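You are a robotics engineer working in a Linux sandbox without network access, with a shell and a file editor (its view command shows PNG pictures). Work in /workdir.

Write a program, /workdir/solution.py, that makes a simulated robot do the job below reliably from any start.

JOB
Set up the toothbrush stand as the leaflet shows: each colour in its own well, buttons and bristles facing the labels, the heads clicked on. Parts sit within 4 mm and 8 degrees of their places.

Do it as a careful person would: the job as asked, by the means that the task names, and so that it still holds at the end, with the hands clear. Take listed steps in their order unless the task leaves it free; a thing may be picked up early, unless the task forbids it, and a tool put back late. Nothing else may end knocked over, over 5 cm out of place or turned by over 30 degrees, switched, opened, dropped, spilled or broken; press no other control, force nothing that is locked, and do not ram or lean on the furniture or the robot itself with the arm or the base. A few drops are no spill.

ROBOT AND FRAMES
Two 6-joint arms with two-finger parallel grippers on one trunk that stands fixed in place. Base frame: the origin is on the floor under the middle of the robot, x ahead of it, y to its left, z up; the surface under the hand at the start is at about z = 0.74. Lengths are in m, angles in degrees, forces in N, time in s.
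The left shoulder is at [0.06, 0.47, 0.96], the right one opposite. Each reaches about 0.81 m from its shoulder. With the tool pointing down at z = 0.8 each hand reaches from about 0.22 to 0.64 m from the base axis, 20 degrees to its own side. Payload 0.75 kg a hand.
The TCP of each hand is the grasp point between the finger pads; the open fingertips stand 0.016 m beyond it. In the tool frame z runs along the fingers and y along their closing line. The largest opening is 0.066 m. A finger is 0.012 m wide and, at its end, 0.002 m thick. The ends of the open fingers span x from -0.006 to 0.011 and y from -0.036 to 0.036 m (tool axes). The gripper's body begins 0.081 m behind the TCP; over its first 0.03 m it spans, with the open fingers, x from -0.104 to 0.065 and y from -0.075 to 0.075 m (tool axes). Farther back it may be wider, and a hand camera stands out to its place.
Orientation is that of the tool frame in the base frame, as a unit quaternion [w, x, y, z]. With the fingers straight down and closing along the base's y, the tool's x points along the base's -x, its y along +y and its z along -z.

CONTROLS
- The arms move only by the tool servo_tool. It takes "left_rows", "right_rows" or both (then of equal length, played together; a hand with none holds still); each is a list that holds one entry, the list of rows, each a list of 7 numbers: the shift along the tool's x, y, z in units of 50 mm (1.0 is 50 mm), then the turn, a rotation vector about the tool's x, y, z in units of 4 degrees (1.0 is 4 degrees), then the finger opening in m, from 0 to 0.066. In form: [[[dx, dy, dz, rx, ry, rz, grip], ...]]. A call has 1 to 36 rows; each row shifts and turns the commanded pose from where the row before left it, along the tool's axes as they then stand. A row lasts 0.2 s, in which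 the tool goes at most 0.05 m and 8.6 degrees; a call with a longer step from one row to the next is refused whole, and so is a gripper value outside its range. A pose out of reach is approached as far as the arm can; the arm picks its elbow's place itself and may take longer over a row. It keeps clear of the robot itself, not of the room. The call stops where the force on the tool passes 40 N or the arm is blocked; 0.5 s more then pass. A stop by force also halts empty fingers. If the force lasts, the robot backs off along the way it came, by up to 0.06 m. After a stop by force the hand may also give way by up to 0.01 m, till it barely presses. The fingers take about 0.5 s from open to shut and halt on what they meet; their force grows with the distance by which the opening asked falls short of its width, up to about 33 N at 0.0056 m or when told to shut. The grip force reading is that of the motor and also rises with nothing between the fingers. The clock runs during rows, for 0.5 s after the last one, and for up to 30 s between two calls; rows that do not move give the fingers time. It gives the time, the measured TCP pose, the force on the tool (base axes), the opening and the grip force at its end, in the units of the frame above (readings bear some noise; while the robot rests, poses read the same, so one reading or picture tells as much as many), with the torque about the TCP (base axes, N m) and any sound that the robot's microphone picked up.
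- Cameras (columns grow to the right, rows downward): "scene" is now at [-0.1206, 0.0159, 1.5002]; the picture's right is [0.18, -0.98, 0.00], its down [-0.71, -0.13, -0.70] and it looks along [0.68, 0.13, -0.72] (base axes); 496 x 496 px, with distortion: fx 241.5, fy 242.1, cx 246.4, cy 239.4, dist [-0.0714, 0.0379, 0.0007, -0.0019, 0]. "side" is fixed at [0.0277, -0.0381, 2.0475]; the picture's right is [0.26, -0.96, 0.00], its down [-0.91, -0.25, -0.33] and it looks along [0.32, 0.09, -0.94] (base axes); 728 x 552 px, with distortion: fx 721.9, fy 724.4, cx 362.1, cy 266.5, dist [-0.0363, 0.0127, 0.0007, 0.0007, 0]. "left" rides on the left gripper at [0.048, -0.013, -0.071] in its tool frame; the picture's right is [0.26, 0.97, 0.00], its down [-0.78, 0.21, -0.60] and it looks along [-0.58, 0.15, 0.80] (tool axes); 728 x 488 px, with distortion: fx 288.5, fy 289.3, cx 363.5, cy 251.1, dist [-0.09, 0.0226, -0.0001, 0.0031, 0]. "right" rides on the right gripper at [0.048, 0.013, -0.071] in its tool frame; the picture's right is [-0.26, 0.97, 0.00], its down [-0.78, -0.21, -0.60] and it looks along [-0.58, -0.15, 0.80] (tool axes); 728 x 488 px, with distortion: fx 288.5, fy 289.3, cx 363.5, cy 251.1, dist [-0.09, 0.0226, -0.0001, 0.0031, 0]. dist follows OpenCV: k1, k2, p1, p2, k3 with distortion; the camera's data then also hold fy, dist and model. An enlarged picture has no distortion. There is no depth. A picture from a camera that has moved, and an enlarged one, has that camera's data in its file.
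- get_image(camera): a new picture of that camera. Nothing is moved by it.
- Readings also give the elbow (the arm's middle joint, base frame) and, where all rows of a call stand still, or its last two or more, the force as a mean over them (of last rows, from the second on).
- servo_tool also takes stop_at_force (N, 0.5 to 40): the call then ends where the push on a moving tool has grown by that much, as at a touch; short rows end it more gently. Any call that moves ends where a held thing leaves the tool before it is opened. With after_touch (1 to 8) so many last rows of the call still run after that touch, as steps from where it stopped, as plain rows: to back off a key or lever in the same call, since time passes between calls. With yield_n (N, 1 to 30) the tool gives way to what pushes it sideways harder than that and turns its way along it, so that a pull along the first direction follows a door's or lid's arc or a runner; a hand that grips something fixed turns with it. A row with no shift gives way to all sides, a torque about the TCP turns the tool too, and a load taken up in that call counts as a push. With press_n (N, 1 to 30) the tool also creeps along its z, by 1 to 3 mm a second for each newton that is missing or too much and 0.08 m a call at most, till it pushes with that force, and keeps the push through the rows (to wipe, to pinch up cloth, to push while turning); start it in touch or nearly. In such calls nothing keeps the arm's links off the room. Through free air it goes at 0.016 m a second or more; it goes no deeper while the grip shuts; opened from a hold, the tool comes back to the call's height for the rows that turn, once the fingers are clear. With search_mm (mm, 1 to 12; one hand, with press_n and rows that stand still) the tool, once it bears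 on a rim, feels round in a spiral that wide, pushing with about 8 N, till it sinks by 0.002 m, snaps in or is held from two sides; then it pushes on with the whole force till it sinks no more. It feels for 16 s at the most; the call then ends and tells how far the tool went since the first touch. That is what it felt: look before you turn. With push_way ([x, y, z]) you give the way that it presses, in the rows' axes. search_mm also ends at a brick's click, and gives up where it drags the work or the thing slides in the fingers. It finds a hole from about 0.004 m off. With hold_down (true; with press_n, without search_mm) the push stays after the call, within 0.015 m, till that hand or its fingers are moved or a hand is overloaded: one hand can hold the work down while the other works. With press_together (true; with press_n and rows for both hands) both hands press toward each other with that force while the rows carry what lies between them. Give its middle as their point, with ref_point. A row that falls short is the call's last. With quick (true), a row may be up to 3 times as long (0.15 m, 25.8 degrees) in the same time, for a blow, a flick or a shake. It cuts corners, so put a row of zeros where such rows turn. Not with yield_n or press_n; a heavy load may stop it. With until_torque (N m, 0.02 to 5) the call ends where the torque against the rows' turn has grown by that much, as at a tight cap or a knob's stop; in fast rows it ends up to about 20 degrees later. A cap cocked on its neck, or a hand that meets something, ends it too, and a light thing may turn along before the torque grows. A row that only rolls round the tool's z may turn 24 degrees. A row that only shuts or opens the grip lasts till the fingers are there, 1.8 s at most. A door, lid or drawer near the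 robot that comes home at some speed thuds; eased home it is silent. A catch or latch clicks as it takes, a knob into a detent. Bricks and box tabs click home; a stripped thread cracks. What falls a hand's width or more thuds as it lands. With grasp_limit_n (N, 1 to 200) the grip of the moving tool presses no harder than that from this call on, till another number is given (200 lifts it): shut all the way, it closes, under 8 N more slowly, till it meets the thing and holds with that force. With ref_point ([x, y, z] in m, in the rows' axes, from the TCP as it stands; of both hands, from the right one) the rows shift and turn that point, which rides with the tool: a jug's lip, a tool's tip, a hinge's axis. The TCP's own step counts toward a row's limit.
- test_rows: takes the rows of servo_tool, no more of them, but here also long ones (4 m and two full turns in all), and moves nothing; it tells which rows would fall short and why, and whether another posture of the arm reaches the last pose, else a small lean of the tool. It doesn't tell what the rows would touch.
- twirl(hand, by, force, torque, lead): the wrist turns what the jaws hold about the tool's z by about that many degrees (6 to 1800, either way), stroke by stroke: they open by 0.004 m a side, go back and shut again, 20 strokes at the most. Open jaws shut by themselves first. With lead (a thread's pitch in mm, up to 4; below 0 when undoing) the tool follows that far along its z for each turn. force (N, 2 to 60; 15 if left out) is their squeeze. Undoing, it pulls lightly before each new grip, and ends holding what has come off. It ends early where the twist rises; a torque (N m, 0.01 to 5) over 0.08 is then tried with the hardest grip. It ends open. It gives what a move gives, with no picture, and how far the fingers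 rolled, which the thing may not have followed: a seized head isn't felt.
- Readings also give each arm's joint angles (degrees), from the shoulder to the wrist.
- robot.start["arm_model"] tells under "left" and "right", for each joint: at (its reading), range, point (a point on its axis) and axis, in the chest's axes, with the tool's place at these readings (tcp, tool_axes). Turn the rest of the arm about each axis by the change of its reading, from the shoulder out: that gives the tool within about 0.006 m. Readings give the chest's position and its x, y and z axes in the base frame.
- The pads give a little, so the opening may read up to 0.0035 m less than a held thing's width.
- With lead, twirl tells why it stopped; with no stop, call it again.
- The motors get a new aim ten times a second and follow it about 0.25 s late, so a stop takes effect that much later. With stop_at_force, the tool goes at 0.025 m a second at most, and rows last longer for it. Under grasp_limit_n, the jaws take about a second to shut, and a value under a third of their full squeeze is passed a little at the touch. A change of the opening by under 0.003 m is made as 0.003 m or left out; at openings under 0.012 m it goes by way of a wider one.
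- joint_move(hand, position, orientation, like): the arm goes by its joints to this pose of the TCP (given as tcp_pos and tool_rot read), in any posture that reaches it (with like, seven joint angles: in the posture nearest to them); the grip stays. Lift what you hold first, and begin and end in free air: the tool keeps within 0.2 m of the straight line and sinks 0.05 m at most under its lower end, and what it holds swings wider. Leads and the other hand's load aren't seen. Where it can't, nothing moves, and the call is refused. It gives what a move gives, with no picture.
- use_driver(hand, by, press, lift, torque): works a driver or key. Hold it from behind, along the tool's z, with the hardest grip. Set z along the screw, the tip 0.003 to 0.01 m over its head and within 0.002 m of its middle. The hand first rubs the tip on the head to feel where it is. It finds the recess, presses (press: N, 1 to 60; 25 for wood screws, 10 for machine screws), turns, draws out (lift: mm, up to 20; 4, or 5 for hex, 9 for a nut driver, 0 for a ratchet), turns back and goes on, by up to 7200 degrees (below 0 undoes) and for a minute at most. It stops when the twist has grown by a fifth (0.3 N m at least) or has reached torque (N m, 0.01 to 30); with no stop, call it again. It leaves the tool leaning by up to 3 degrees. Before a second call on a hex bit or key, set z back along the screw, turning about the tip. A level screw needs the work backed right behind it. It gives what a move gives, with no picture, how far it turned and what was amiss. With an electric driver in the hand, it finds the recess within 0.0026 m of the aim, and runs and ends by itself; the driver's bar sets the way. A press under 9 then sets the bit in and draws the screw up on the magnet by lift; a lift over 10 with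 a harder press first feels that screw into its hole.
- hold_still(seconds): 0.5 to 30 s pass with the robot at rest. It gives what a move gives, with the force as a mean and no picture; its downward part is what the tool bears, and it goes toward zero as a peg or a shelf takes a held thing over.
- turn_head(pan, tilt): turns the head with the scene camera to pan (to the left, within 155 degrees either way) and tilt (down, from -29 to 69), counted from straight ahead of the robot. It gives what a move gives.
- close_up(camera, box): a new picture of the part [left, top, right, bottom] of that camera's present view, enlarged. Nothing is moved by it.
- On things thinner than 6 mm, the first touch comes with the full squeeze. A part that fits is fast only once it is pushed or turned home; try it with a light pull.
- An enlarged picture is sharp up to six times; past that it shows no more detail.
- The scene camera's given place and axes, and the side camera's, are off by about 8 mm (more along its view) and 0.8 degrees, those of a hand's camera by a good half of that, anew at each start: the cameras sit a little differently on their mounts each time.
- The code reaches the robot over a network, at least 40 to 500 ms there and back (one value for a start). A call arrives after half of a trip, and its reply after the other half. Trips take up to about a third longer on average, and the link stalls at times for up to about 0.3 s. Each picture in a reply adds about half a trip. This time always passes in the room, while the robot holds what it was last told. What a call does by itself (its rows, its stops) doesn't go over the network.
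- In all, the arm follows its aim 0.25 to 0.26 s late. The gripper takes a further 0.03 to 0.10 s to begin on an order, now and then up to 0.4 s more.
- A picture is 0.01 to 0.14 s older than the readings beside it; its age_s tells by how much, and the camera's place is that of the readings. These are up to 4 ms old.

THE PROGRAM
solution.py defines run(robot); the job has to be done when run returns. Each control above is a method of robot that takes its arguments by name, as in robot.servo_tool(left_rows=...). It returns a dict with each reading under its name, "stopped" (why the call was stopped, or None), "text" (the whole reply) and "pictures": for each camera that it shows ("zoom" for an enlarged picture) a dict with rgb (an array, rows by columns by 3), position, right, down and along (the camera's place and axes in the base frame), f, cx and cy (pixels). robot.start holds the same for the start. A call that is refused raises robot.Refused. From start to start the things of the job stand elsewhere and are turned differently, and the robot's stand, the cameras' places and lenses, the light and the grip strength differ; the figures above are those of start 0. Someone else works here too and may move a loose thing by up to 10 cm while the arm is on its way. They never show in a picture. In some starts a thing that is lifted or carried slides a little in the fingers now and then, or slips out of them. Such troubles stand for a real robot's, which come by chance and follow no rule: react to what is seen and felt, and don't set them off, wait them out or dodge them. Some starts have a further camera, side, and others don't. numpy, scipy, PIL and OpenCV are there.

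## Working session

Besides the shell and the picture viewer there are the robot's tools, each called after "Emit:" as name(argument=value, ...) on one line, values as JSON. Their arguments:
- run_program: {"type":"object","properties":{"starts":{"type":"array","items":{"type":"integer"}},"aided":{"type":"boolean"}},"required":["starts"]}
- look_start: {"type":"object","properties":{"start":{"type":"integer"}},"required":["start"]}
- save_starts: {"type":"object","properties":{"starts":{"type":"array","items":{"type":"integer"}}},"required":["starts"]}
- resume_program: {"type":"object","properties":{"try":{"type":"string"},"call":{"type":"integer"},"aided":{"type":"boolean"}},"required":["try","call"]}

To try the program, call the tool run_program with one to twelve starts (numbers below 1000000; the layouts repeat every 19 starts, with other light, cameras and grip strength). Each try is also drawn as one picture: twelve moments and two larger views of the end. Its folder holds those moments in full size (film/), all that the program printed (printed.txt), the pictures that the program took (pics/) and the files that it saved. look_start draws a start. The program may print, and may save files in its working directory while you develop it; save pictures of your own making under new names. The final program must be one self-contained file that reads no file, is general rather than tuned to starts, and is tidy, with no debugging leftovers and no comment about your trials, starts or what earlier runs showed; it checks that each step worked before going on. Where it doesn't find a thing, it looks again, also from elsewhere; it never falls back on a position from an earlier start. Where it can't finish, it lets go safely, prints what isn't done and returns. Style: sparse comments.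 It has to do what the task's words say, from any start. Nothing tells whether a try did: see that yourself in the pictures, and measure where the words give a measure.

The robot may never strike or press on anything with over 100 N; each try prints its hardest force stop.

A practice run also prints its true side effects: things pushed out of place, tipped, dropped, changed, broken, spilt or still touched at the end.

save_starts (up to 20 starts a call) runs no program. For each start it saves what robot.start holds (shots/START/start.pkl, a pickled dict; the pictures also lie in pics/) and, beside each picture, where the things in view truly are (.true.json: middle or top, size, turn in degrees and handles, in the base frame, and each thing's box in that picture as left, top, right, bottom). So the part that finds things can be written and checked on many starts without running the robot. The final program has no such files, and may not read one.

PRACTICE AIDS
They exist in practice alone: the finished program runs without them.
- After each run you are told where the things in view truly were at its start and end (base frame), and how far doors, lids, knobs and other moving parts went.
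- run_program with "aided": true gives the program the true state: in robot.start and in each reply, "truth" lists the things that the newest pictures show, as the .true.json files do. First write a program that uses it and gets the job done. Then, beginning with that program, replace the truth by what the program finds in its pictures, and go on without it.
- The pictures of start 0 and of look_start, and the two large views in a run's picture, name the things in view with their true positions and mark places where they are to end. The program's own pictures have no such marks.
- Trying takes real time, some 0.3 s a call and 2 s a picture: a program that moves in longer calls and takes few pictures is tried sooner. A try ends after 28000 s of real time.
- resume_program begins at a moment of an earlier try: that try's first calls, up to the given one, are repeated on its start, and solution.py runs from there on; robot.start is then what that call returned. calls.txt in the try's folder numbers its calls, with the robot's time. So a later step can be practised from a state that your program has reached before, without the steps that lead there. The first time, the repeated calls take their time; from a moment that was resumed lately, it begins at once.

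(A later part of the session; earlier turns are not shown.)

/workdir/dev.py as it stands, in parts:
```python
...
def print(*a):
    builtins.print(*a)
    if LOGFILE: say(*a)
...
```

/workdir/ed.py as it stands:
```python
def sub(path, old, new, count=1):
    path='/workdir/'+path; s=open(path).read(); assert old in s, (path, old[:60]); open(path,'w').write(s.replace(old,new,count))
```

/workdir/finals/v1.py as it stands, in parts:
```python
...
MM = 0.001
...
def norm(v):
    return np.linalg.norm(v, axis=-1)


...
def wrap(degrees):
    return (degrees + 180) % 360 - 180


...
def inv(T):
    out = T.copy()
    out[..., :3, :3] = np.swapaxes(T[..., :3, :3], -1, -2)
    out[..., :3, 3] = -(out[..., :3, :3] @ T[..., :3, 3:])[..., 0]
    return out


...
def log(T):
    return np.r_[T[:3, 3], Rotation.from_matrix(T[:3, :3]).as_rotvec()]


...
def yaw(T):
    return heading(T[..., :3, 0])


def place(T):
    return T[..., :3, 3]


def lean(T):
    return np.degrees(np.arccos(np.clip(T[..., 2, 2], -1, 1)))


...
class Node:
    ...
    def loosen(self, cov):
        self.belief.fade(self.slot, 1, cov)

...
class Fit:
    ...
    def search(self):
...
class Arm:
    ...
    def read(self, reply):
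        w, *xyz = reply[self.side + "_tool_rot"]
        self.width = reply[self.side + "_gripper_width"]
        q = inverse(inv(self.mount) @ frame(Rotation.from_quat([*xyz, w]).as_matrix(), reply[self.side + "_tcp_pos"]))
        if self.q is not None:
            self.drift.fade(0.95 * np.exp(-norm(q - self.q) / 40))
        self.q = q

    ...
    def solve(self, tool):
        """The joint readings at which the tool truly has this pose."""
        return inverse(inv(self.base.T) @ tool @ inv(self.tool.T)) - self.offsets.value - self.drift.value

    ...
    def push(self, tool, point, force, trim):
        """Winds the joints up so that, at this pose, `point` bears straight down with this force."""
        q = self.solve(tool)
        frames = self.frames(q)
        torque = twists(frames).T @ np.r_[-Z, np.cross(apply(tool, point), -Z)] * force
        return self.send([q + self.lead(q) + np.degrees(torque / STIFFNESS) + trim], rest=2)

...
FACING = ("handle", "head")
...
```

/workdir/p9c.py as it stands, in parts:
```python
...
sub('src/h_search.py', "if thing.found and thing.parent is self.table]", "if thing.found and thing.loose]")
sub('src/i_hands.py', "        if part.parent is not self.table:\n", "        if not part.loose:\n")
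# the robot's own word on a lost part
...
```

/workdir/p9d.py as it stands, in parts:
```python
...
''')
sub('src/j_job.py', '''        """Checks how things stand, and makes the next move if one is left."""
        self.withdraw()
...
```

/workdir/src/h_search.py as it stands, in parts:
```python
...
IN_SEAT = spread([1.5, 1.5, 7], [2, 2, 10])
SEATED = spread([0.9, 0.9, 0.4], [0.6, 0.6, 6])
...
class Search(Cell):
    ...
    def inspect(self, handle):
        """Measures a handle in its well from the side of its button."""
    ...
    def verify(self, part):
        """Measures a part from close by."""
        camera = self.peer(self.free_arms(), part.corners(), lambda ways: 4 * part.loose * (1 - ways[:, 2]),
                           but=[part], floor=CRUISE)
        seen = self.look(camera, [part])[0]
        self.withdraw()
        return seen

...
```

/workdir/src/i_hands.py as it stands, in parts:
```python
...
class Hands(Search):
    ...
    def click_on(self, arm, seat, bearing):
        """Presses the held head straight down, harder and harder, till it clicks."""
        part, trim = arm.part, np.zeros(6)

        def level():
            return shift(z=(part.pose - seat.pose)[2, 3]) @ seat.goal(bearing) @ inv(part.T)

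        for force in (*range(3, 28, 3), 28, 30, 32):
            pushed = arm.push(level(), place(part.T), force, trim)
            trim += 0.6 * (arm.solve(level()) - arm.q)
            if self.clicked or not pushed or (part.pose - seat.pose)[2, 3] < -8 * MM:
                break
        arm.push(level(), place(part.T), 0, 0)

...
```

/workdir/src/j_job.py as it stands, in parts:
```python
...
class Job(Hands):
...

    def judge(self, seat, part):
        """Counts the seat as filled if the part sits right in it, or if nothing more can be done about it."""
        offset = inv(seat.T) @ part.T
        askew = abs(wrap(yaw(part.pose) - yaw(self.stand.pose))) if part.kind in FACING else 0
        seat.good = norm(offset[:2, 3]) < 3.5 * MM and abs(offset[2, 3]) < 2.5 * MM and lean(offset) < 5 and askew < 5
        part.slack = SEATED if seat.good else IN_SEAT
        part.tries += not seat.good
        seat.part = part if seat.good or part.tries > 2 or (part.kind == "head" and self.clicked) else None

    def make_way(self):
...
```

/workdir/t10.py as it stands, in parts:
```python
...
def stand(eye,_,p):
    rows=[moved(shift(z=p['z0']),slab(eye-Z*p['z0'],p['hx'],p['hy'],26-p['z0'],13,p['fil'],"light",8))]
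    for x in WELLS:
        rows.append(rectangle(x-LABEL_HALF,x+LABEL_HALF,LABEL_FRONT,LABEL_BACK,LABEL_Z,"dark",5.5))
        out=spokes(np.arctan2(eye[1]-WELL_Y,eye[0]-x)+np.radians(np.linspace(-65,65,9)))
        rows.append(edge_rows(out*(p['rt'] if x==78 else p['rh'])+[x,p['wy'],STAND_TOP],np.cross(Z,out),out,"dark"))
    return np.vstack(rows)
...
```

View /tmp/m.png

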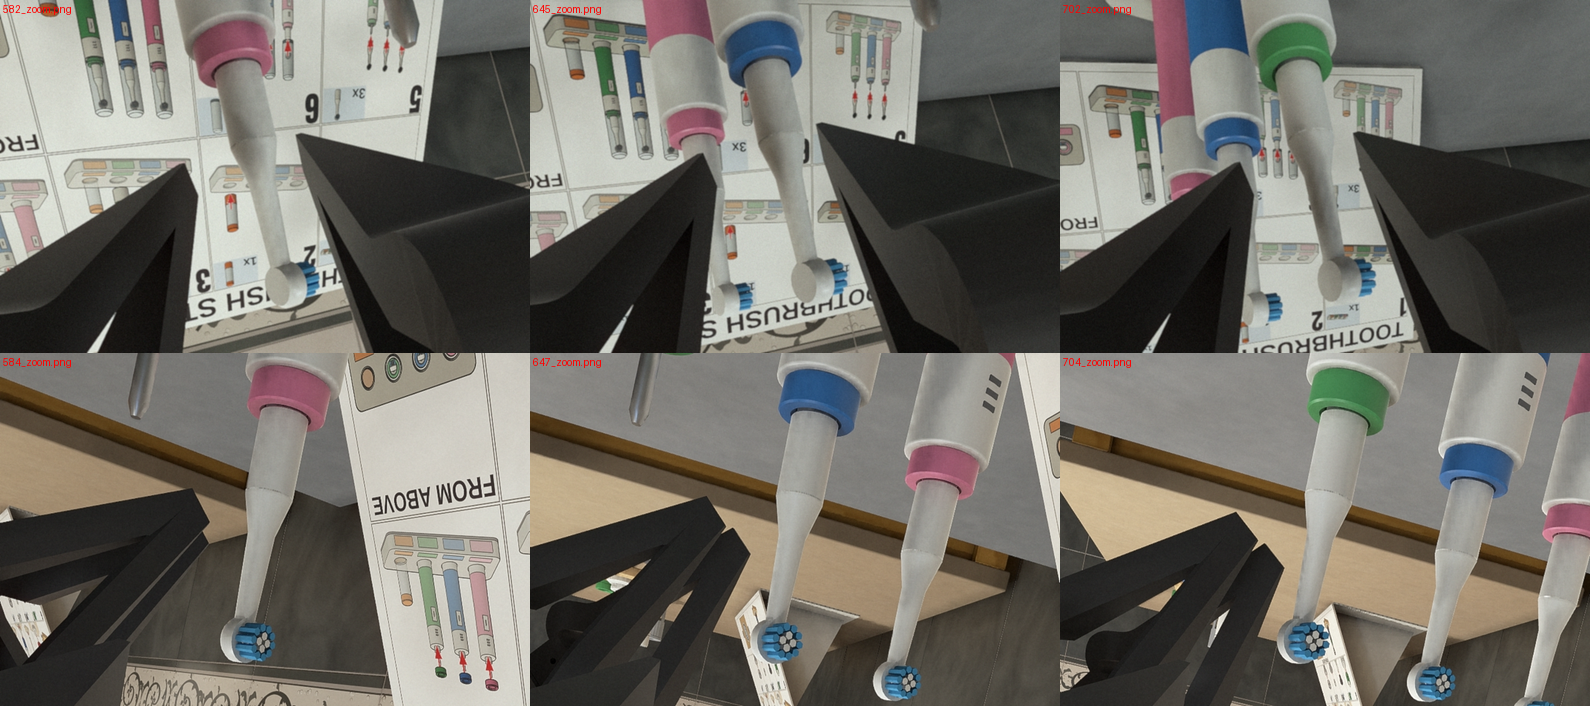

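```bash
cd /workdir && cat drop.py; for s in 57 58 61 65 67; do echo "== $s"; grep -v "^    m \|^       \|^    front\|^    width" runs/028_start$s/log.txt | grep -A22 "DROP" | cut -c1-170 | head -34; done
```

```text
# ---- development only: lets parts go on purpose, to practise the recovery
STANDS = np.array([[0.361, 0.069], [0.424, 0.095], [0.5, 0.169], [0.436, 0.224], [0.514, 0.073], [0.467, 0.193], [0.518, 0.147], [0.583, 0.146], [0.533, 0.031], [0.54, 0.181], [0.345, 0.227], [0.385, 0.136], [0.43, 0.112], [0.532, 0.112], [0.413, 0.12], [0.413, 0.211], [0.489, -0.099], [0.468, 0.236], [0.379, 0.085]])
DROPS = {0: [('handle', 'lift'), ('head', 'lift')], 1: [('timer', 'high'), ('hood', 'lift')], 2: [('ring', 'lift'), ('hood', 'high')],
         3: [('handle', 'high'), ('ring', 'high')], 4: [('head', 'high'), ('hood', 'seat')], 5: [('ring', 'seat'), ('head', 'lift')],
         6: [('timer', 'lift'), ('head', 'seat')], 7: [('timer', 'way'), ('hood', 'way')], 8: [('ring', 'way'), ('head', 'way')],
         9: [('handle', 'seat'), ('head', 'high')], 10: [('handle', 'way'), ('ring', 'lift')], 11: [('timer', 'seat'), ('hood', 'high')]}
PLAN = None
def due(cell, part, phase):
    global PLAN
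    if PLAN is None:
        c = [t for t in cell.robot.truth if t['name'] == 'toothbrush stand'][0]['centre'][:2]
        PLAN = list(DROPS.get(int(norm(STANDS - c).argmin()), [])) if 'RESUME' not in globals() else []
    if (part.kind, phase) in PLAN:
        PLAN.remove((part.kind, phase)); print('  DROP', part.name, phase, 'call', cell.robot.n); return True
def release(arm):
    w = min(arm.width + .008, .066); rows = [[0.] * 6 + [float(w)]] * 5 + [[0.] * 7] * 2
    arm.drive('servo_tool', **{arm.side + '_rows': [rows]})
_take2 = Hands.take
def drop_take(self, move):
    _take2(self, move); arm = move.arm
    if due(self, move.part, 'lift'): release(arm)
    if due(self, move.part, 'high'): arm.line(shift(z=.06) @ arm.tool.pose); release(arm)
    if due(self, move.part, 'way'):
        goal = move.seat.goal(move.bearing) @ shift(z=move.seat.entry + .04) @ inv(move.part.T); way = self.route(arm, arm.solve(goal))
        arm.follow(way[:max(1, len(way) // 2)], .03); release(arm)
Hands.take = drop_take
_sight2 = Hands.sight
def drop_sight(self, arm, seat, camera):
    if seat.host is not self.table and due(self, arm.part, 'seat'): release(arm)
    return _sight2(self, arm, seat, camera)
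Hands.sight = drop_sight
== 57
  DROP green handle lift call 132
  PUT green handle [ 0.3 -0.   0.3 -0.2 -0.  -0.2] askew -0.3  true[ 3.1  0.8  0.2 -0.9] 
TAKE blue handle left tilt 20 cost 0.1 call 190 t 365 
  PUT blue handle [ 0.1  0.2  0.2 -0.2 -0.1  1.8] askew 1.8  true[ 3.  -0.7  0.2 -0.9] 
TAKE pink handle left tilt 20 cost 0.0 call 250 t 486 
  PUT pink handle [ 0.   0.1  0.5 -0.  -0.1 -1.5] askew -1.5  true[ 3.4  0.4  0.4 -1.2] 
TAKE pink ring left tilt 15 cost 0.0 call 330 t 609 
  PUT pink ring [-0.2 -0.4  0.2  0.1 -0.   0.2]   true[3.5 0.7 0.9 0. ] 
TAKE blue ring left tilt 15 cost 0.0 call 395 t 705 
  PUT blue ring [0.2 0.1 0.1 0.  0.1 0.7]   true[ 3.3  0.5  0.4 -0. ] 
TAKE green ring left tilt 15 cost 0.0 call 475 t 816 
  PUT green ring [-0.1  0.   0.2 -0.  -0.   0. ]   true[3.1 1.  0.5 0. ] 
TAKE head left tilt 30 cost 0.3 call 539 t 909 
  DROP head lift call 551
Setback: the head is not in the hand as it should be
  TEXT 568 ['heard: thud']
Setback: the head is not in the hand as it should be
  PUT head [ 1.9 -0.  -0.   0.  -0.  -0.6] askew -98.6  true[ 3.   0.5 -0.   0.4] 
TAKE head left tilt 40 cost 0.3 call 614 t 1061 
  STOP 668 stopped in row 3 (left hand): the force on the tool passed its limit at 42 N (the readings are from after the stop); the commanded pose is now the mea
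Setback: the head is not where it was
  LOSE head call 685 pic 129
    f 131 scene head: q0.78 n94 at [659.3 -39.4 747. ] lean 90 true[334.3 131.2  -3.  157.5] 127s
TAKE head right tilt 35 cost 3.2 call 692 t 1209 
  STOP 746 stopped in row 3 (right hand): the force on the tool passed its limit at 40 N (the readings are from after the stop); the commanded pose is now the me
Setback: the head is not where it was
  LOSE head call 761 pic 144
    f 146 scene head: q0.91 n87 at [222.7 150.7 747. ] lean 90 true[-11.7 -33.2  12.    1.4] 118s
TAKE head right tilt 40 cost 4.1 call 768 t 1361 
  STOP 816 stopped in row 2 (right hand): the force on the tool passed its limit at 40 N (the readings are from after the stop); the commanded pose is now the me
Setback: the head is not where it was
  LOSE head call 831 pic 159
    f 161 scene head: missing 134s
    f 165 left head: missing 23s
== 58
  DROP timer high call 75
Setback: the timer is not where it was
  LOSE timer call 79 pic 23
    f 25 scene timer: q0.75 n114 at [315.7 124.3 752. ] lean 90 true[34.7 20.3 12.  -0. ] 2s
Setback: the timer is not where it was
  LOSE timer call 89 pic 28
    f 30 scene timer: q0.77 n114 at [315.7 124.2 752. ] lean 90 true[34.7 20.2 12.  -0. ] 3s
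Setback: the timer is not where it was
  LOSE timer call 99 pic 33
    f 35 scene timer: q0.76 n114 at [315.7 124.2 752. ] lean 90 true[34.7 20.2 12.  -0. ] 2s
Setback: the timer cannot be gripped
Setback: the timer cannot be gripped
Setback: the timer cannot be gripped
Setback: the timer cannot be gripped
Setback: the timer cannot be gripped
Setback: the timer is not where it was
  LOSE timer call 144 pic 48
    f 50 scene timer: q0.76 n114 at [315.4 124.  752. ] lean 90 true[34.4 20.  12.  -0. ] 2s
Setback: the timer is not where it was
  LOSE timer call 154 pic 53
    f 55 scene timer: q0.74 n114 at [315.4 124.  752. ] lean 90 true[34.4 20.  12.  -0. ] 2s
Setback: the timer cannot be gripped
Setback: the timer is not where it was
== 61
  DROP head high call 504
Setback: the head is not where it was
  LOSE head call 508 pic 98
    f 100 scene head: q0.94 n93 at [ 316.2 -114.2  747. ] lean 90 true[-19.2  26.    9.   -2.4] 141s
TAKE head right tilt 60 cost 3.4 call 515 t 1020 
Setback: no way for the right arm
TAKE head left tilt 40 cost 3.8 call 524 t 1084 
  TEXT 570 ['heard: snap']
  PUT head [-0.4 -0.1  0.4 -0.3  0.3 -2. ] askew -1.3  true[ 1.5 -0.4  0.2 -1. ] click
TAKE head right tilt 35 cost 5.6 call 582 t 1196 RELAY
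  PUT head [ 0.2  0.9 -0.  -0.  -0.  -0.1] askew 161.5  true[ 1.2 -0.9 -0.   0.9] 
TAKE head left tilt 35 cost 0.3 call 627 t 1287 
  TEXT 669 ['heard: snap']
  PUT head [-0.5 -0.2  0.4  0.   0.2  0.1] askew 1.0  true[0.5 0.4 0.4 0.3] click
TAKE hood right tilt 35 cost 5.2 call 687 t 1412 RELAY
  PUT hood [ 0.9  0.1  0.   0.   0.  -0. ]   true[ 0.3 -1.6  0.   0. ] 
Setback: the head cannot be gripped
Setback: the head cannot be gripped
Setback: the head cannot be gripped
Setback: the head cannot be gripped
Setback: the head cannot be gripped
Setback: the head cannot be gripped
Setback: the head cannot be gripped
== 65
  DROP pink ring way call 316
  TEXT 318 ['heard: thud']
Setback: the pink ring is not where it was
  LOSE pink ring call 320 pic 64
    f 66 scene pink ring: q1.00 n38 at [447.  172.8 740. ] lean 0 true[-5.   0.8 -0.   0. ] 2s
TAKE pink ring left tilt 50 cost 7.0 call 326 t 668 
  PUT pink ring [-0.6  0.2  0.1  0.   0.  -0. ]   true[-6.  -1.3  0.5  0. ] 
TAKE blue ring left tilt 35 cost 0.5 call 393 t 787 
  PUT blue ring [ 0.5 -0.3  0.2  0.   0.   0.2]   true[-6.2 -0.7  0.5  0. ] 
TAKE green ring left tilt 25 cost 0.1 call 454 t 895 
  PUT green ring [ 0.4 -0.3 -0.   0.  -0.  -0.1]   true[-6.3 -0.3  0.2 -0. ] 
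TAKE head right tilt 50 cost 4.1 call 520 t 1006 
  DROP head way call 529
  TEXT 531 ['heard: thud']
Setback: the head is not where it was
  LOSE head call 533 pic 102
    f 104 scene head: q0.99 n82 at [556.9 -40.5 747. ] lean 91 true[ 6.3 34.4 11.  -1.3] 125s
TAKE head right tilt 45 cost 5.0 call 540 t 1051 
  TEXT 586 ['heard: snap']
  PUT head [ 0.1  0.1  0.1  0.5 -0.3 -1.7] askew -0.9  true[-5.5 -0.3  0.5 -2.4] click
TAKE head right tilt 35 cost 5.7 call 598 t 1189 RELAY
  PUT head [ 0.3  1.  -0.  -0.  -0.   0.1] askew -145.3  true[-4.8  0.1 -0.   1.1] 
TAKE head left tilt 40 cost 0.3 call 641 t 1279 
  TEXT 685 ['heard: snap']
  PUT head [ 0.4 -0.4  1.1  0.3  0.4  1.3] askew -0.2  true[-5.1 -0.8  1.2 -0.7] click
Setback: the head cannot be gripped
Setback: the head cannot be gripped
Setback: the head cannot be gripped
Setback: the head cannot be gripped
Setback: the head cannot be gripped
Setback: the head cannot be gripped
Setback: the head cannot be gripped
Setback: the head cannot be gripped
Setback: the head cannot be gripped
== 67
  DROP green handle way call 127
  TEXT 129 ['heard: thud']
Setback: the green handle is not where it was
  LOSE green handle call 131 pic 34
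    f 36 scene green handle: q0.98 n150 at [471.5 328.4 753.9] lean 91 true[ 84.5 -34.6  17.9  89. ] 4s
Setback: the green handle does not show its button
Setback: the green handle does not show its button
Setback: the green handle does not show its button
Setback: the green handle does not show its button
Setback: the green handle does not show its button
Setback: the green handle does not show its button
Setback: the green handle does not show its button
Setback: the green handle does not show its button
Setback: the green handle does not show its button
Setback: the green handle does not show its button
Setback: the green handle does not show its button
Setback: the green handle does not show its button
Setback: the green handle does not show its button
Setback: the green handle does not show its button
Setback: the green handle does not show its button
Setback: the green handle does not show its button
TAKE green ring left tilt 15 cost 65.0 call 626 t 1552 RELAY
  DROP green ring lift call 638
Setback: the green ring is not where it was
  LOSE green ring call 641 pic 157
    f 159 scene green ring: q1.00 n40 at [495.8 285.8 751.5] lean 90 true[-12.2  -5.2  11.5  -0. ] 1s
TAKE pink handle left tilt 20 cost 5.0 call 653 t 1613 RELAY
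Setback: the pink handle faces another way
TAKE pink handle left tilt 20 cost 5.1 call 670 t 1657 RELAY
  PUT pink handle [0.8 0.7 0.  0.  0.  0. ] askew 92.1  true[-3.6  0.   0.   0. ] 
Setback: the green handle cannot be gripped
Setback: the green handle cannot be gripped
Setback: the green handle cannot be gripped
Setback: the green handle cannot be gripped
```

```bash
cd /workdir && cat > /tmp/cl.py <<'E'
import glob,re
import numpy as np
for f in sorted(glob.glob('runs/029_*/log.txt')+glob.glob('runs/027_*/log.txt')):
    L=open(f).read().split('\n'); out=[]
    for i,l in enumerate(L):
        if 'heard: snap' in l:
            m=re.match(r'\s+push \[(.*?)\] (\d+) \[(.*?)\]',L[i+1])
            put=next(x for x in L[i:] if 'PUT head' in x or 'Setback' in x)
            z=re.search(r'\[(.*?)\]',put)
            if m: out.append(f"F{m[2]:>2} read{np.linalg.norm([float(v) for v in m[3].split()]):3.0f} z{float(m[1].split()[2]):4.1f}->{float(z[1].split()[2]) if z else 99:4.1f}")
    print(f[5:16],' | '.join(out))
E
python3 /tmp/cl.py; grep -B14 -A3 "heard: snap" runs/029_start69/log.txt | head -22 | cut -c1-150
```

```text
027_start39 F21 read 19 z 0.1-> 0.1 | F18 read 22 z-0.1-> 0.2 | F18 read 20 z 1.3-> 0.3
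027_start42 F15 read 16 z 0.4->-0.0 | F30 read 25 z-0.5-> 0.2 | F15 read 22 z-0.0-> 0.5
027_start43 F15 read 18 z 0.2-> 1.8 | F21 read 23 z-0.1-> 0.1 | F21 read 21 z 1.0-> 0.2
027_start44 F15 read 23 z 0.4->-0.1 | F27 read 20 z 1.1-> 1.3 | F21 read 22 z-0.1-> 0.0
027_start45 F24 read 27 z 0.7-> 1.0 | F18 read 28 z 0.6-> 0.0 | F21 read 27 z 0.8-> 0.1
027_start47 F30 read 20 z 0.3->-0.2 | F21 read 25 z 0.7-> 0.5 | F18 read 22 z 0.5-> 0.1
027_start48 F18 read 23 z-0.0-> 0.1 | F21 read 25 z-0.1-> 0.2 | F18 read 23 z 0.0-> 1.2
027_start49 F18 read 22 z-0.3-> 0.3 | F18 read 22 z 0.8-> 1.2 | F15 read 18 z-0.5-> 0.4
027_start50 F18 read 20 z 0.6-> 0.7 | F18 read 25 z 0.4-> 0.3 | F27 read 19 z-0.2-> 0.4
027_start51 F18 read 24 z-0.4-> 0.1 | F15 read 16 z-0.8-> 0.2 | F18 read 22 z-0.4-> 0.1
027_start52 F21 read 22 z-0.3-> 0.2 | F18 read 22 z-0.1-> 0.1 | F18 read 20 z-0.2-> 0.1
027_start53 F18 read 20 z 0.1-> 0.2 | F18 read 19 z 0.4-> 0.4 | F21 read 25 z-0.3-> 0.1
029_start69 F21 read 22 z 0.3-> 0.9 | F18 read 22 z 1.8-> 0.2 | F24 read 20 z-0.2-> 0.3
029_start70 F15 read 24 z-0.6-> 0.3 | F18 read 18 z-0.7-> 0.1 | F21 read 21 z-0.8->-0.0
029_start71 F24 read 27 z-0.7-> 0.2 | F15 read 24 z 0.7-> 0.2 | F12 read 15 z 1.6-> 0.3
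029_start72 F24 read 26 z 0.2-> 0.0 | F21 read 21 z 0.5-> 1.2 | F21 read 27 z-0.1-> 0.1
029_start73 F32 read 21 z-0.2->-0.1 | F18 read 20 z 0.0-> 0.2 | F15 read 17 z 0.9-> 0.3
029_start74 F15 read 19 z 0.3-> 0.1 | F21 read 30 z-0.0-> 0.3 | F24 read 29 z-0.2-> 0.4
029_start75 F21 read 22 z-0.3-> 0.5 | F15 read 27 z-0.1->-0.0 | F15 read 18 z 0.0-> 0.3
029_start76 F21 read 23 z 1.4-> 0.2 | F18 read 20 z 0.0-> 0.2 | F15 read 29 z-0.0-> 0.1
029_start77 F21 read 25 z-0.5-> 0.2 | F18 read 22 z-0.1-> 0.9 | F12 read 16 z 1.6-> 0.3
029_start78 F21 read 23 z-0.1->-0.0 | F18 read 23 z-0.1-> 0.2 | F21 read 22 z-0.1-> 0.1
029_start79 F12 read 23 z 0.2-> 0.1 | F18 read 18 z-0.1->-0.3 | F15 read 23 z 0.2-> 0.2
029_start80 F18 read 21 z 0.0-> 0.2 | F21 read 20 z-0.4-> 1.1 | F15 read 20 z 1.4-> 0.7
    m 101 right head: q0.87 s3 n84 d0.5 true[ 0.6 -4.7  0.3 -1.2]
    m 100 left head: q0.73 s1 n88 d0.1 true[ 0.7 -4.7  0.4 -1.1]
       line [-0.7  0.2 33.1 -0.   0.2  0.1]
       creep [-0.1  0.3 26.4  0.1 -0.1 -0. ]
       settle [-0.1  0.3 26.4  0.1 -0.1 -0. ]
       creep [-1.1 -0.1 18.7  0.1  0.2  0.1]
       line [-0.4 -0.3 16.   0.2  0.2  0. ]
    m 102 left head: q0.79 s1 n87 d0.0 true[ 0.4 -5.2  0.9 -1. ]
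       push [-0.1  0.1 14.9  0.3  0.1  0. ] 3 [ 5.9 -2.4  7.5] [0. 0. 0. 0. 0. 0.]
       push [ 0.1 -0.3 13.7  0.1 -0.1  0.1] 6 [ 6.4 -1.7 10. ] [-0.   0.  -0.1  0.2  0.  -0.2]
       push [ 0.9 -1.   7.8 -0.3 -0.6 -0. ] 9 [-6.4  3.2  8.3] [-0.1  0.  -0.2  0.3  0.  -0.2]
       push [-0.5  0.7  6.7  0.4  0.1  0.3] 12 [11.4 -3.7 17.6] [-0.1  0.  -0.  -0.  -0.2  0.3]
       push [-0.2  0.8  6.2  0.4  0.   0.3] 15 [10.8 -4.5 19.3] [-0.1  0.  -0.2  0.3  0.   0.1]
       push [0.1 0.3 5.6 0.3 0.1 0.2] 18 [ 5.7 -2.1 21.3] [-0.1  0.1 -0.5  0.6  0.2 -0.1]
  TEXT 542 ['heard: snap']
       push [ 1.3 -1.   0.3 -0.5 -0.3 -0.2] 21 [ 2.5 -0.5 22. ] [-0.1  0.2 -0.7  0.8  0.4 -0.3]
       push [ 0.7 -0.4  0.  -0.3 -0.  -0.1] 0 [-6.1  2.4  4.2] 0
    m 103 left pink handle: q0.71 s4 n14 d0.1 true[ 1.2 -5.3  0.   0.3]
--
    m 119 right blue ring: q0.95 s3 n39 d0.1 true[ 0.1 -4.2  0.1  0. ]
    m 119 right head: q0.85 s7 n80 d0.3 true[ 1.3 -5.   0.5 -0.3]
    m 118 left head: q0.78 s1 n85 d0.1 true[ 1.3 -5.   0.6 -0.4]
```

```bash
cd /workdir && cat > /tmp/cl.py <<'E'
import glob,re
import numpy as np
for f in sorted(glob.glob('runs/029_*/log.txt')+glob.glob('runs/027_*/log.txt')):
    L=open(f).read().split('\n'); out=[]
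    for i,l in enumerate(L):
        if 'heard: snap' in l:
            k=next(j for j in range(i,len(L)) if 'PUT head' in L[j] or 'Setback' in L[j])
            z=re.search(r'\[(.*?)\]',L[k])
            if z and float(z[1].split()[2])>1.15:
                print(f); print('\n'.join(x[:110] for x in L[i-2:k+1]))
E
python3 /tmp/cl.py
```

```text
runs/027_start43/log.txt
       push [ 0.3  0.3  6.9 -0.1 -0.  -0.3] 9 [ 7.3 -0.9 12.2] [ 0.  -0.   0.2 -0.3 -0.1  0.6]
       push [ 0.   1.3  5.6  0.5 -0.  -0. ] 12 [ 6.  -1.4 16.9] [ 0.1 -0.1  0.3 -0.4 -0.2  0.6]
  TEXT 456 ['heard: snap']
       push [ 1.   0.3  0.2 -0.  -0.1 -0. ] 15 [ 8.6 -1.3 15.5] [ 0.1 -0.2  0.3 -0.1 -0.2  0.5]
       push [ 1.   0.5  0.4  0.1 -0.2 -0. ] 0 [-1.7  1.6  5.6] 0
    m 103 left pink handle: q0.81 s1 n16 d0.1 true[-8.5  0.3  0.2 -0.2]
    m 103 left pink ring: q0.92 s20 n37 LOOSE1 d0.5 true[-9.1 -0.3  0.4  0. ]
    m 103 left head: q0.81 s7 n103 LOOSE1 d0.8 true[-9.3  1.   0.5 -1.8]
    m 104 right pink ring: q0.95 s10 n38 LOOSE3 d2.1 true[-7.1 -0.   1.1  0. ]
    m 104 right head: q0.92 s1 n96 LOOSE3 d2.0 true[-7.9  0.9  1.9 -2.4]
  PUT head [-1.3 -0.4  1.8 -0.8 -0.5  1.7] askew -1.7  true[-7.9  0.9  1.9 -2.4] click
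runs/027_start44/log.txt
       push [-0.4  0.5 10.3  0.1  0.5  0.2] 21 [ 1.9 -1.6  8.3] [ 0.2  0.8 -1.1  0.8  0.   0.1]
       push [ 0.5  0.2  7.   0.4  0.2 -0.1] 24 [-1.9  0.2 11.4] [ 0.1  0.6 -0.9  1.  -0.3 -0.1]
  TEXT 503 ['heard: snap']
       push [ 0.5  0.2  1.1  0.5 -0.1 -0.3] 27 [ 7.4 -8.9 16.6] [ 0.1  0.4 -0.5  1.  -0.6 -0.4]
       push [-0.5 -0.9  0.7  0.3 -0.  -0.4] 0 [ 3.  -0.5 -6.7] 0
    m 106 left blue handle: q1.00 s1 n20 d0.1 true[ 4.5  0.8  0.2 -0.7]
    m 106 left blue ring: q0.88 s12 n34 d0.2 true[4.  1.  0.4 0. ]
    m 106 left head: q0.86 s6 n105 d0.7 true[4.3 1.  0.8 1.4]
    m 107 right blue handle: q0.93 s2 n14 d0.0 true[4.6 0.8 0.1 0.6]
    m 107 right blue ring: q0.95 s10 n38 LOOSE3 d2.0 true[3.2 2.6 1.1 0. ]
    m 107 right head: q0.92 s12 n76 LOOSE1 d0.9 true[4.1 0.4 1.4 0.3]
  PUT head [ 0.1  0.   1.3 -0.  -0.2  0.9] askew 1.3  true[4.1 0.4 1.4 0.3] click
runs/027_start48/log.txt
       push [-0.5  0.5  6.   0.2  0.2 -0. ] 12 [-2.4  0.2 16. ] [ 0.1  0.1 -0.1  0.2 -0.  -0.4]
       push [-0.7 -0.4  2.  -0.1  0.2 -0.1] 15 [ 0.3 -4.7 15.1] [ 0.1  0.1 -0.1  0.1 -0.1 -0.4]
  TEXT 553 ['heard: snap']
       push [ 0.1  0.1  0.   0.  -0.1 -0.4] 18 [ 0.5 -6.  21.9] [ 0.1  0.2 -0.2  0.2 -0.1 -0.6]
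       push [-0.9  0.3  0.1  0.1  0.  -0.1] 0 [-4.3  9.8  2.1] 0
    m 119 left green ring: q0.95 s1 n37 d0.3 true[-0.9 -0.4  0.4 -0. ]
    m 119 left head: q0.90 s3 n105 LOOSE1 d0.7 true[-1.  -1.   0.9 -0.4]
    m 120 right green handle: q0.79 s4 n14 d0.1 true[-1.3 -1.4  0.1  0.1]
    m 120 right green ring: q0.97 s13 n38 LOOSE3 d2.3 true[-2.1  1.3  1.2 -0. ]
    m 120 right head: q0.88 s20 n93 LOOSE1 d0.7 true[-0.8 -1.4  1.3 -0.4]
  PUT head [-0.3  0.2  1.2  0.2  0.  -0.4] askew 0.0  true[-0.8 -1.4  1.3 -0.4] click
runs/027_start49/log.txt
       push [ 0.3  0.4  6.5 -0.1  0.  -0.2] 12 [ 4.6 -5.8 17. ] [ 0.   0.3 -0.5 -0.   0.2  0. ]
       push [-0.2  0.5  5.1  0.3  0.2  0.2] 15 [  7.5 -10.2  22.5] [ 0.   0.2 -0.4 -0.   0.2 -0.2]
  TEXT 745 ['heard: snap']
       push [-0.1 -0.5  0.8  0.  -0.1 -0. ] 18 [ 4.6 -6.9 20. ] [ 0.1  0.2 -0.4 -0.2  0.1  0. ]
       push [-0.3 -0.3  1.   0.1  0.  -0. ] 0 [-6.8  8.5  4.2] 0
    m 146 left blue handle: q0.94 s1 n16 d0.1 true[-0.2  4.6 -0.1  0.3]
    m 146 left blue ring: q0.85 s7 n34 d0.3 true[-0.7  5.1  0.  -0. ]
    m 146 left head: q0.94 s10 n98 d0.9 true[-0.6  5.2 -0.3 -0.5]
    m 147 right blue ring: q0.90 s2 n30 LOOSE1 d0.2 true[-0.6  4.9  0.1 -0. ]
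    m 147 right head: q0.88 s14 n100 d0.3 true[-0.4  5.2  0.  -0.3]
  PUT head [-0.   0.1  1.2 -0.1  1.   0.4] askew 1.2  true[-0.4  5.2  0.  -0.3] click
runs/029_start72/log.txt
       push [-0.2 -0.3  6.3 -0.1 -0.1  0.2] 15 [ 4.7 -0.7 21.1] [-0.1  0.2 -0.2 -0.2 -0.5  0.4]
       push [ 0.1 -0.6  5.8  0.1 -0.2 -0.4] 18 [ 3.2 -1.1 25.4] [-0.1  0.3 -0.3 -0.1 -0.4  0.5]
  TEXT 593 ['heard: snap']
       push [-1.6 -1.7  0.5 -0.4  0.6  0.2] 21 [-0.3 -0.1 21.1] [-0.1  0.3 -0.4  0.1 -0.4 -0. ]
       push [-0.4 -0.6  0.3 -0.2  0.1  0.2] 0 [2.4 0.1 7.2] 0
    m 112 left blue handle: q1.00 s1 n18 d0.1 true[1.2 0.9 0.2 2. ]
    m 112 left blue ring: q0.94 s3 n34 d0.1 true[1.4 1.2 0.3 0. ]
    m 112 left head: q0.95 s1 n93 d0.3 true[1.6 0.5 0.4 0.2]
    m 113 right blue handle: q0.64 s3 n14 d0.1 true[1.2 0.8 0.1 2.3]
    m 113 right blue ring: q0.95 s14 n38 LOOSE3 d2.4 true[2.  3.3 1.3 0. ]
    m 113 right head: q0.91 s29 n103 d0.8 true[ 1.6  0.3  1.2 -0.5]
  PUT head [-0.5 -0.1  1.2 -0.4 -0.3 -1.5] askew 0.1  true[ 1.6  0.3  1.2 -0.5] click
```

```bash
cd /workdir && cp -r src src_ctx9 && cat > p10a.py <<'E'
from ed import sub
sub('src/i_hands.py', '''        """Presses the held head straight down, harder and harder, till it clicks."""''',
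 '''        """Presses the held head straight down, harder and harder, till it clicks and then once more."""''')
sub('src/i_hands.py', '''            pushed = arm.push(level(), place(part.T), force, trim)
            trim += 0.6 * (arm.solve(level()) - arm.q)
            if self.clicked or not pushed or''', '''            home = self.clicked
            pushed = arm.push(level(), place(part.T), force, trim)
            trim += 0.6 * (arm.solve(level()) - arm.q)
            if home or not pushed or''')
sub('src/j_job.py', '''        """Counts the seat as filled if the part sits right in it, or if nothing more can be done about it."""
        offset = inv(seat.T) @ part.T
        askew = abs(wrap(yaw(part.pose) - yaw(self.stand.pose))) if part.kind in FACING else 0
        seat.good = norm(offset[:2, 3]) < 3.5 * MM and abs(offset[2, 3]) < 2.5 * MM and lean(offset) < 5 and askew < 5
        part.slack = SEATED if seat.good else IN_SEAT
        part.tries += not seat.good
        seat.part = part if seat.good or part.tries > 2 or (part.kind == "head" and self.clicked) else None
''', '''        """Counts the seat as filled if the part sits well within the limits, or if no more can be done about it."""
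        clicked = part.kind == "head" and self.clicked
        seated = clicked or part.kind != "head"
        if seated and not self.within(seat, part, 3 * MM, 5):
            part.loosen(0.3 * IN_SEAT)
            self.inspect(part) if part.kind == "handle" else self.verify(part)
        snug = seated and self.within(seat, part, 3 * MM, 5)
        seat.good = seated and self.within(seat, part, 4 * MM, 8)
        part.slack = SEATED if snug else IN_SEAT
        part.tries += not snug
        seat.part = part if snug or clicked or part.tries > 2 else None
''')
sub('src/j_job.py', '''    def judge(self, seat, part):''', '''    def within(self, seat, part, way, degrees):
        offset = inv(seat.T) @ part.T
        askew = abs(wrap(yaw(part.pose) - yaw(self.stand.pose))) if part.kind in FACING else 0
        return norm(place(offset)) < way and max(lean(offset), askew) < degrees

    def judge(self, seat, part):''')
E
grep -h "  PUT" runs/029_*/log.txt runs/027_*/log.txt | python3 -c "
import sys,re,numpy as np,collections
d=collections.defaultdict(list)
for l in sys.stdin:
    m=re.match(r'\s+PUT (.*?) \[(.*?)\]',l); v=np.array([float(x) for x in m[2].split()]); d[m[1].split()[-1]].append(v)
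for k,v in d.items():
    v=np.array(v); n=np.linalg.norm(v[:,:3],axis=1); print(k,len(v),'norm top',np.sort(n)[-8:].round(1),'z',np.sort(v[:,2])[[0,1,-3,-2,-1]],'lean',np.sort(np.linalg.norm(v[:,3:5],axis=1))[-4:].round(1))
"; grep -h "  PUT .* handle" runs/029_*/log.txt runs/027_*/log.txt | grep -o "askew [-0-9.]*" | awk '{v=$2<0?-$2:$2; if (v>3 && v<20) printf "%s ", $2}'
```

```text
timer 25 norm top [0.5 0.5 0.5 0.6 0.6 0.6 0.6 2.1] z [-0.   0.3  0.5  0.5  0.5] lean [0.1 0.1 0.2 0.3]
handle 74 norm top [0.6 0.7 0.7 0.7 0.7 0.7 0.8 1.3] z [0.  0.  0.5 0.6 0.7] lean [0.2 0.3 0.3 0.3]
ring 74 norm top [0.6 0.6 0.7 0.7 0.7 0.8 0.9 1.6] z [-0.4 -0.1  0.5  0.5  0.5] lean [0.1 0.1 0.2 0.4]
head 89 norm top [1.2 1.3 1.3 1.3 1.5 1.5 2.3 2.3] z [-0.3 -0.2  1.2  1.3  1.8] lean [0.9 0.9 0.9 1. ]
hood 85 norm top [1.3 1.3 1.3 1.4 1.7 2.4 2.6 3. ] z [-2.5 -1.1  0.4  0.5  0.5] lean [0.6 0.7 1.1 2.9]
17.5 -3.5 
```

```bash
cd /workdir && python3 p10a.py && sed -n '/def within/,/def make_way/p' src/j_job.py && ./build.sh dev.py && cat dry.py | head -60 && (timeout 500 python3 dry.py 0 2>&1 | tail -5)
```

```text
    def within(self, seat, part, way, degrees):
        offset = inv(seat.T) @ part.T
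        askew = abs(wrap(yaw(part.pose) - yaw(self.stand.pose))) if part.kind in FACING else 0
        return norm(place(offset)) < way and max(lean(offset), askew) < degrees

    def judge(self, seat, part):
        """Counts the seat as filled if the part sits well within the limits, or if no more can be done about it."""
        clicked = part.kind == "head" and self.clicked
        seated = clicked or part.kind != "head"
        if seated and not self.within(seat, part, 3 * MM, 5):
            part.loosen(0.3 * IN_SEAT)
            self.inspect(part) if part.kind == "handle" else self.verify(part)
        snug = seated and self.within(seat, part, 3 * MM, 5)
        seat.good = seated and self.within(seat, part, 4 * MM, 8)
        part.slack = SEATED if snug else IN_SEAT
        part.tries += not snug
        seat.part = part if snug or clicked or part.tries > 2 else None

    def make_way(self):
2265 solution.py
exec(open('off.py').read())
import traceback
N=dict(calls=0,pics=0); OUT=[]; GAP=[]
def send(self,aims,rest=1,**o):
    N['calls']+=1
    if len(aims):
        c=self.cell; qs=np.array(aims)
        if not getattr(c,'close',0): GAP.append(c.room(self,qs,c.solids([self.part])).min())
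        self.q=self.aim=aims[-1]
    if self.opening>0: self.width=self.opening
    elif 'grasp_limit_n' in o: self.width=2*RADIUS[self.cell.errand[0].kind]*MM-.001
    return True
Arm.send=send; Arm.jump=lambda s,aim:send(s,[aim]); Arm.lead=lambda s,q:0*q; Arm.learn=lambda s,q:None
def push(s,*a): s.q=s.solve(shift(z=-.014*(not s.cell.clicked))@s.tool.pose); s.cell.clicked=True; return True
Arm.push=push
_line=Arm.line
def line_(s,*a,**k):
    s.cell.close=1; r=_line(s,*a,**k); s.cell.close=0; return r
Arm.line=line_
_creep=Arm.creep
def creep_(s,*a,**k):
    s.cell.close=1; _creep(s,*a,**k); s.cell.close=0
Arm.creep=creep_
def photo(s,cam,pts):
    N['pics']+=1; b=cam.box(pts); k=cam.size[0]/(b[2]-b[0]); p=object.__new__(Picture); p.camera=cam; p.f=cam.lens[0,0]*k; p.centre=(cam.lens[:2,2]-b[:2])*k; p.size=cam.size.astype(int); return p
Cell.photo=photo
def measure(s,p,t):
    n=len(s.viewer(p,t)(inv(p.camera.pose)@t.pose))
    if n<14 and t is (s.errand or [0])[0]: OUT.append(f'({p.camera.name} blind)')
    return True if n>=14 else None
Cell.measure=measure
Hands.track=lambda *a:None
Search.front=lambda s,p,t:(0,15,0); Search.calibrate=Search.comb=lambda *a:None; Search.patrol=lambda s,t:s.withdraw()
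_put=Hands.put
def put(s,m):
    _put(s,m); OUT.append(f"{m.part.kind[:4]} {m.arm.side[0]} t{TILTS[m.grip[0]]} c{m.cost:.0f}"+(f' via{m.seat.T[:2,3]}' if m.seat.host is s.table else ''))
Hands.put=put
_peer=Cell.peer
def peer(s,*a,**k):
    c=_peer(s,*a,**k)
    if c is s.camera: OUT.append('(no vantage)')
    return c
Cell.peer=peer
_route=Cell.route
def route(s,arm,goal):
    try: return _route(s,arm,goal)
    except Setback:
        import inspect
        print('NOWAY',len(OUT),[f.function for f in inspect.stack()[1:5]],arm.side,arm.part and arm.part.name,arm.q.round(),goal.round(),'room',s.room(arm,np.array([arm.q,goal]),s.solids([arm.part]))*1e3,place(arm.tool_at(np.array([arm.q,goal])))); raise
Cell.route=route
for s in map(int,sys.argv[1:]):
    c=offline(s,Job); t0=time.time(); N.update(calls=0,pics=0); OUT.clear(); GAP.clear(); c.labels=np.eye(3)
    if not c.leaflet.known: c.leaflet.rest(c.table,shift(.78,.1,.74)@turn(2,-90),0,0)
    for h in c.heads: h.rest(c.block,inv(c.block.pose)@h.pose,0,IN_SEAT)
    for h in c.handles: h.faced=False
    for k,t in enumerate(c.rings):
        if not t.known: t.rest(c.table,shift(.3+.04*k,.6,.74),0,IN_SEAT)
    try: c.work(); c.finish()
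    except Exception: print(traceback.format_exc()[-1200:])
    print(s,'|'.join(OUT),N,'gap',round(min(GAP)*1e3,1),'cpu',round(time.time()-t0),flush=True)
Done.
0 time r t25 c0|hand l t20 c0|hand l t20 c0|hand l t20 c0|ring l t15 c0|ring l t15 c0|ring l t15 c0|head l t30 c0|head r t45 c1|head r t35 c1|hood r t35 c0|hood l t40 c1|hood r t70 c5 {'calls': 477, 'pics': 121} gap 10.8 cpu 39
```

```bash
cd /workdir && wc -l solution.py && grep -n "then once more\|def within" solution.py && ls runs | tail -2
```

```text
2265 solution.py
1849:        """Presses the held head straight down, harder and harder, till it clicks and then once more."""
1964:    def within(self, seat, part, way, degrees):
030_start91
030_start92
```

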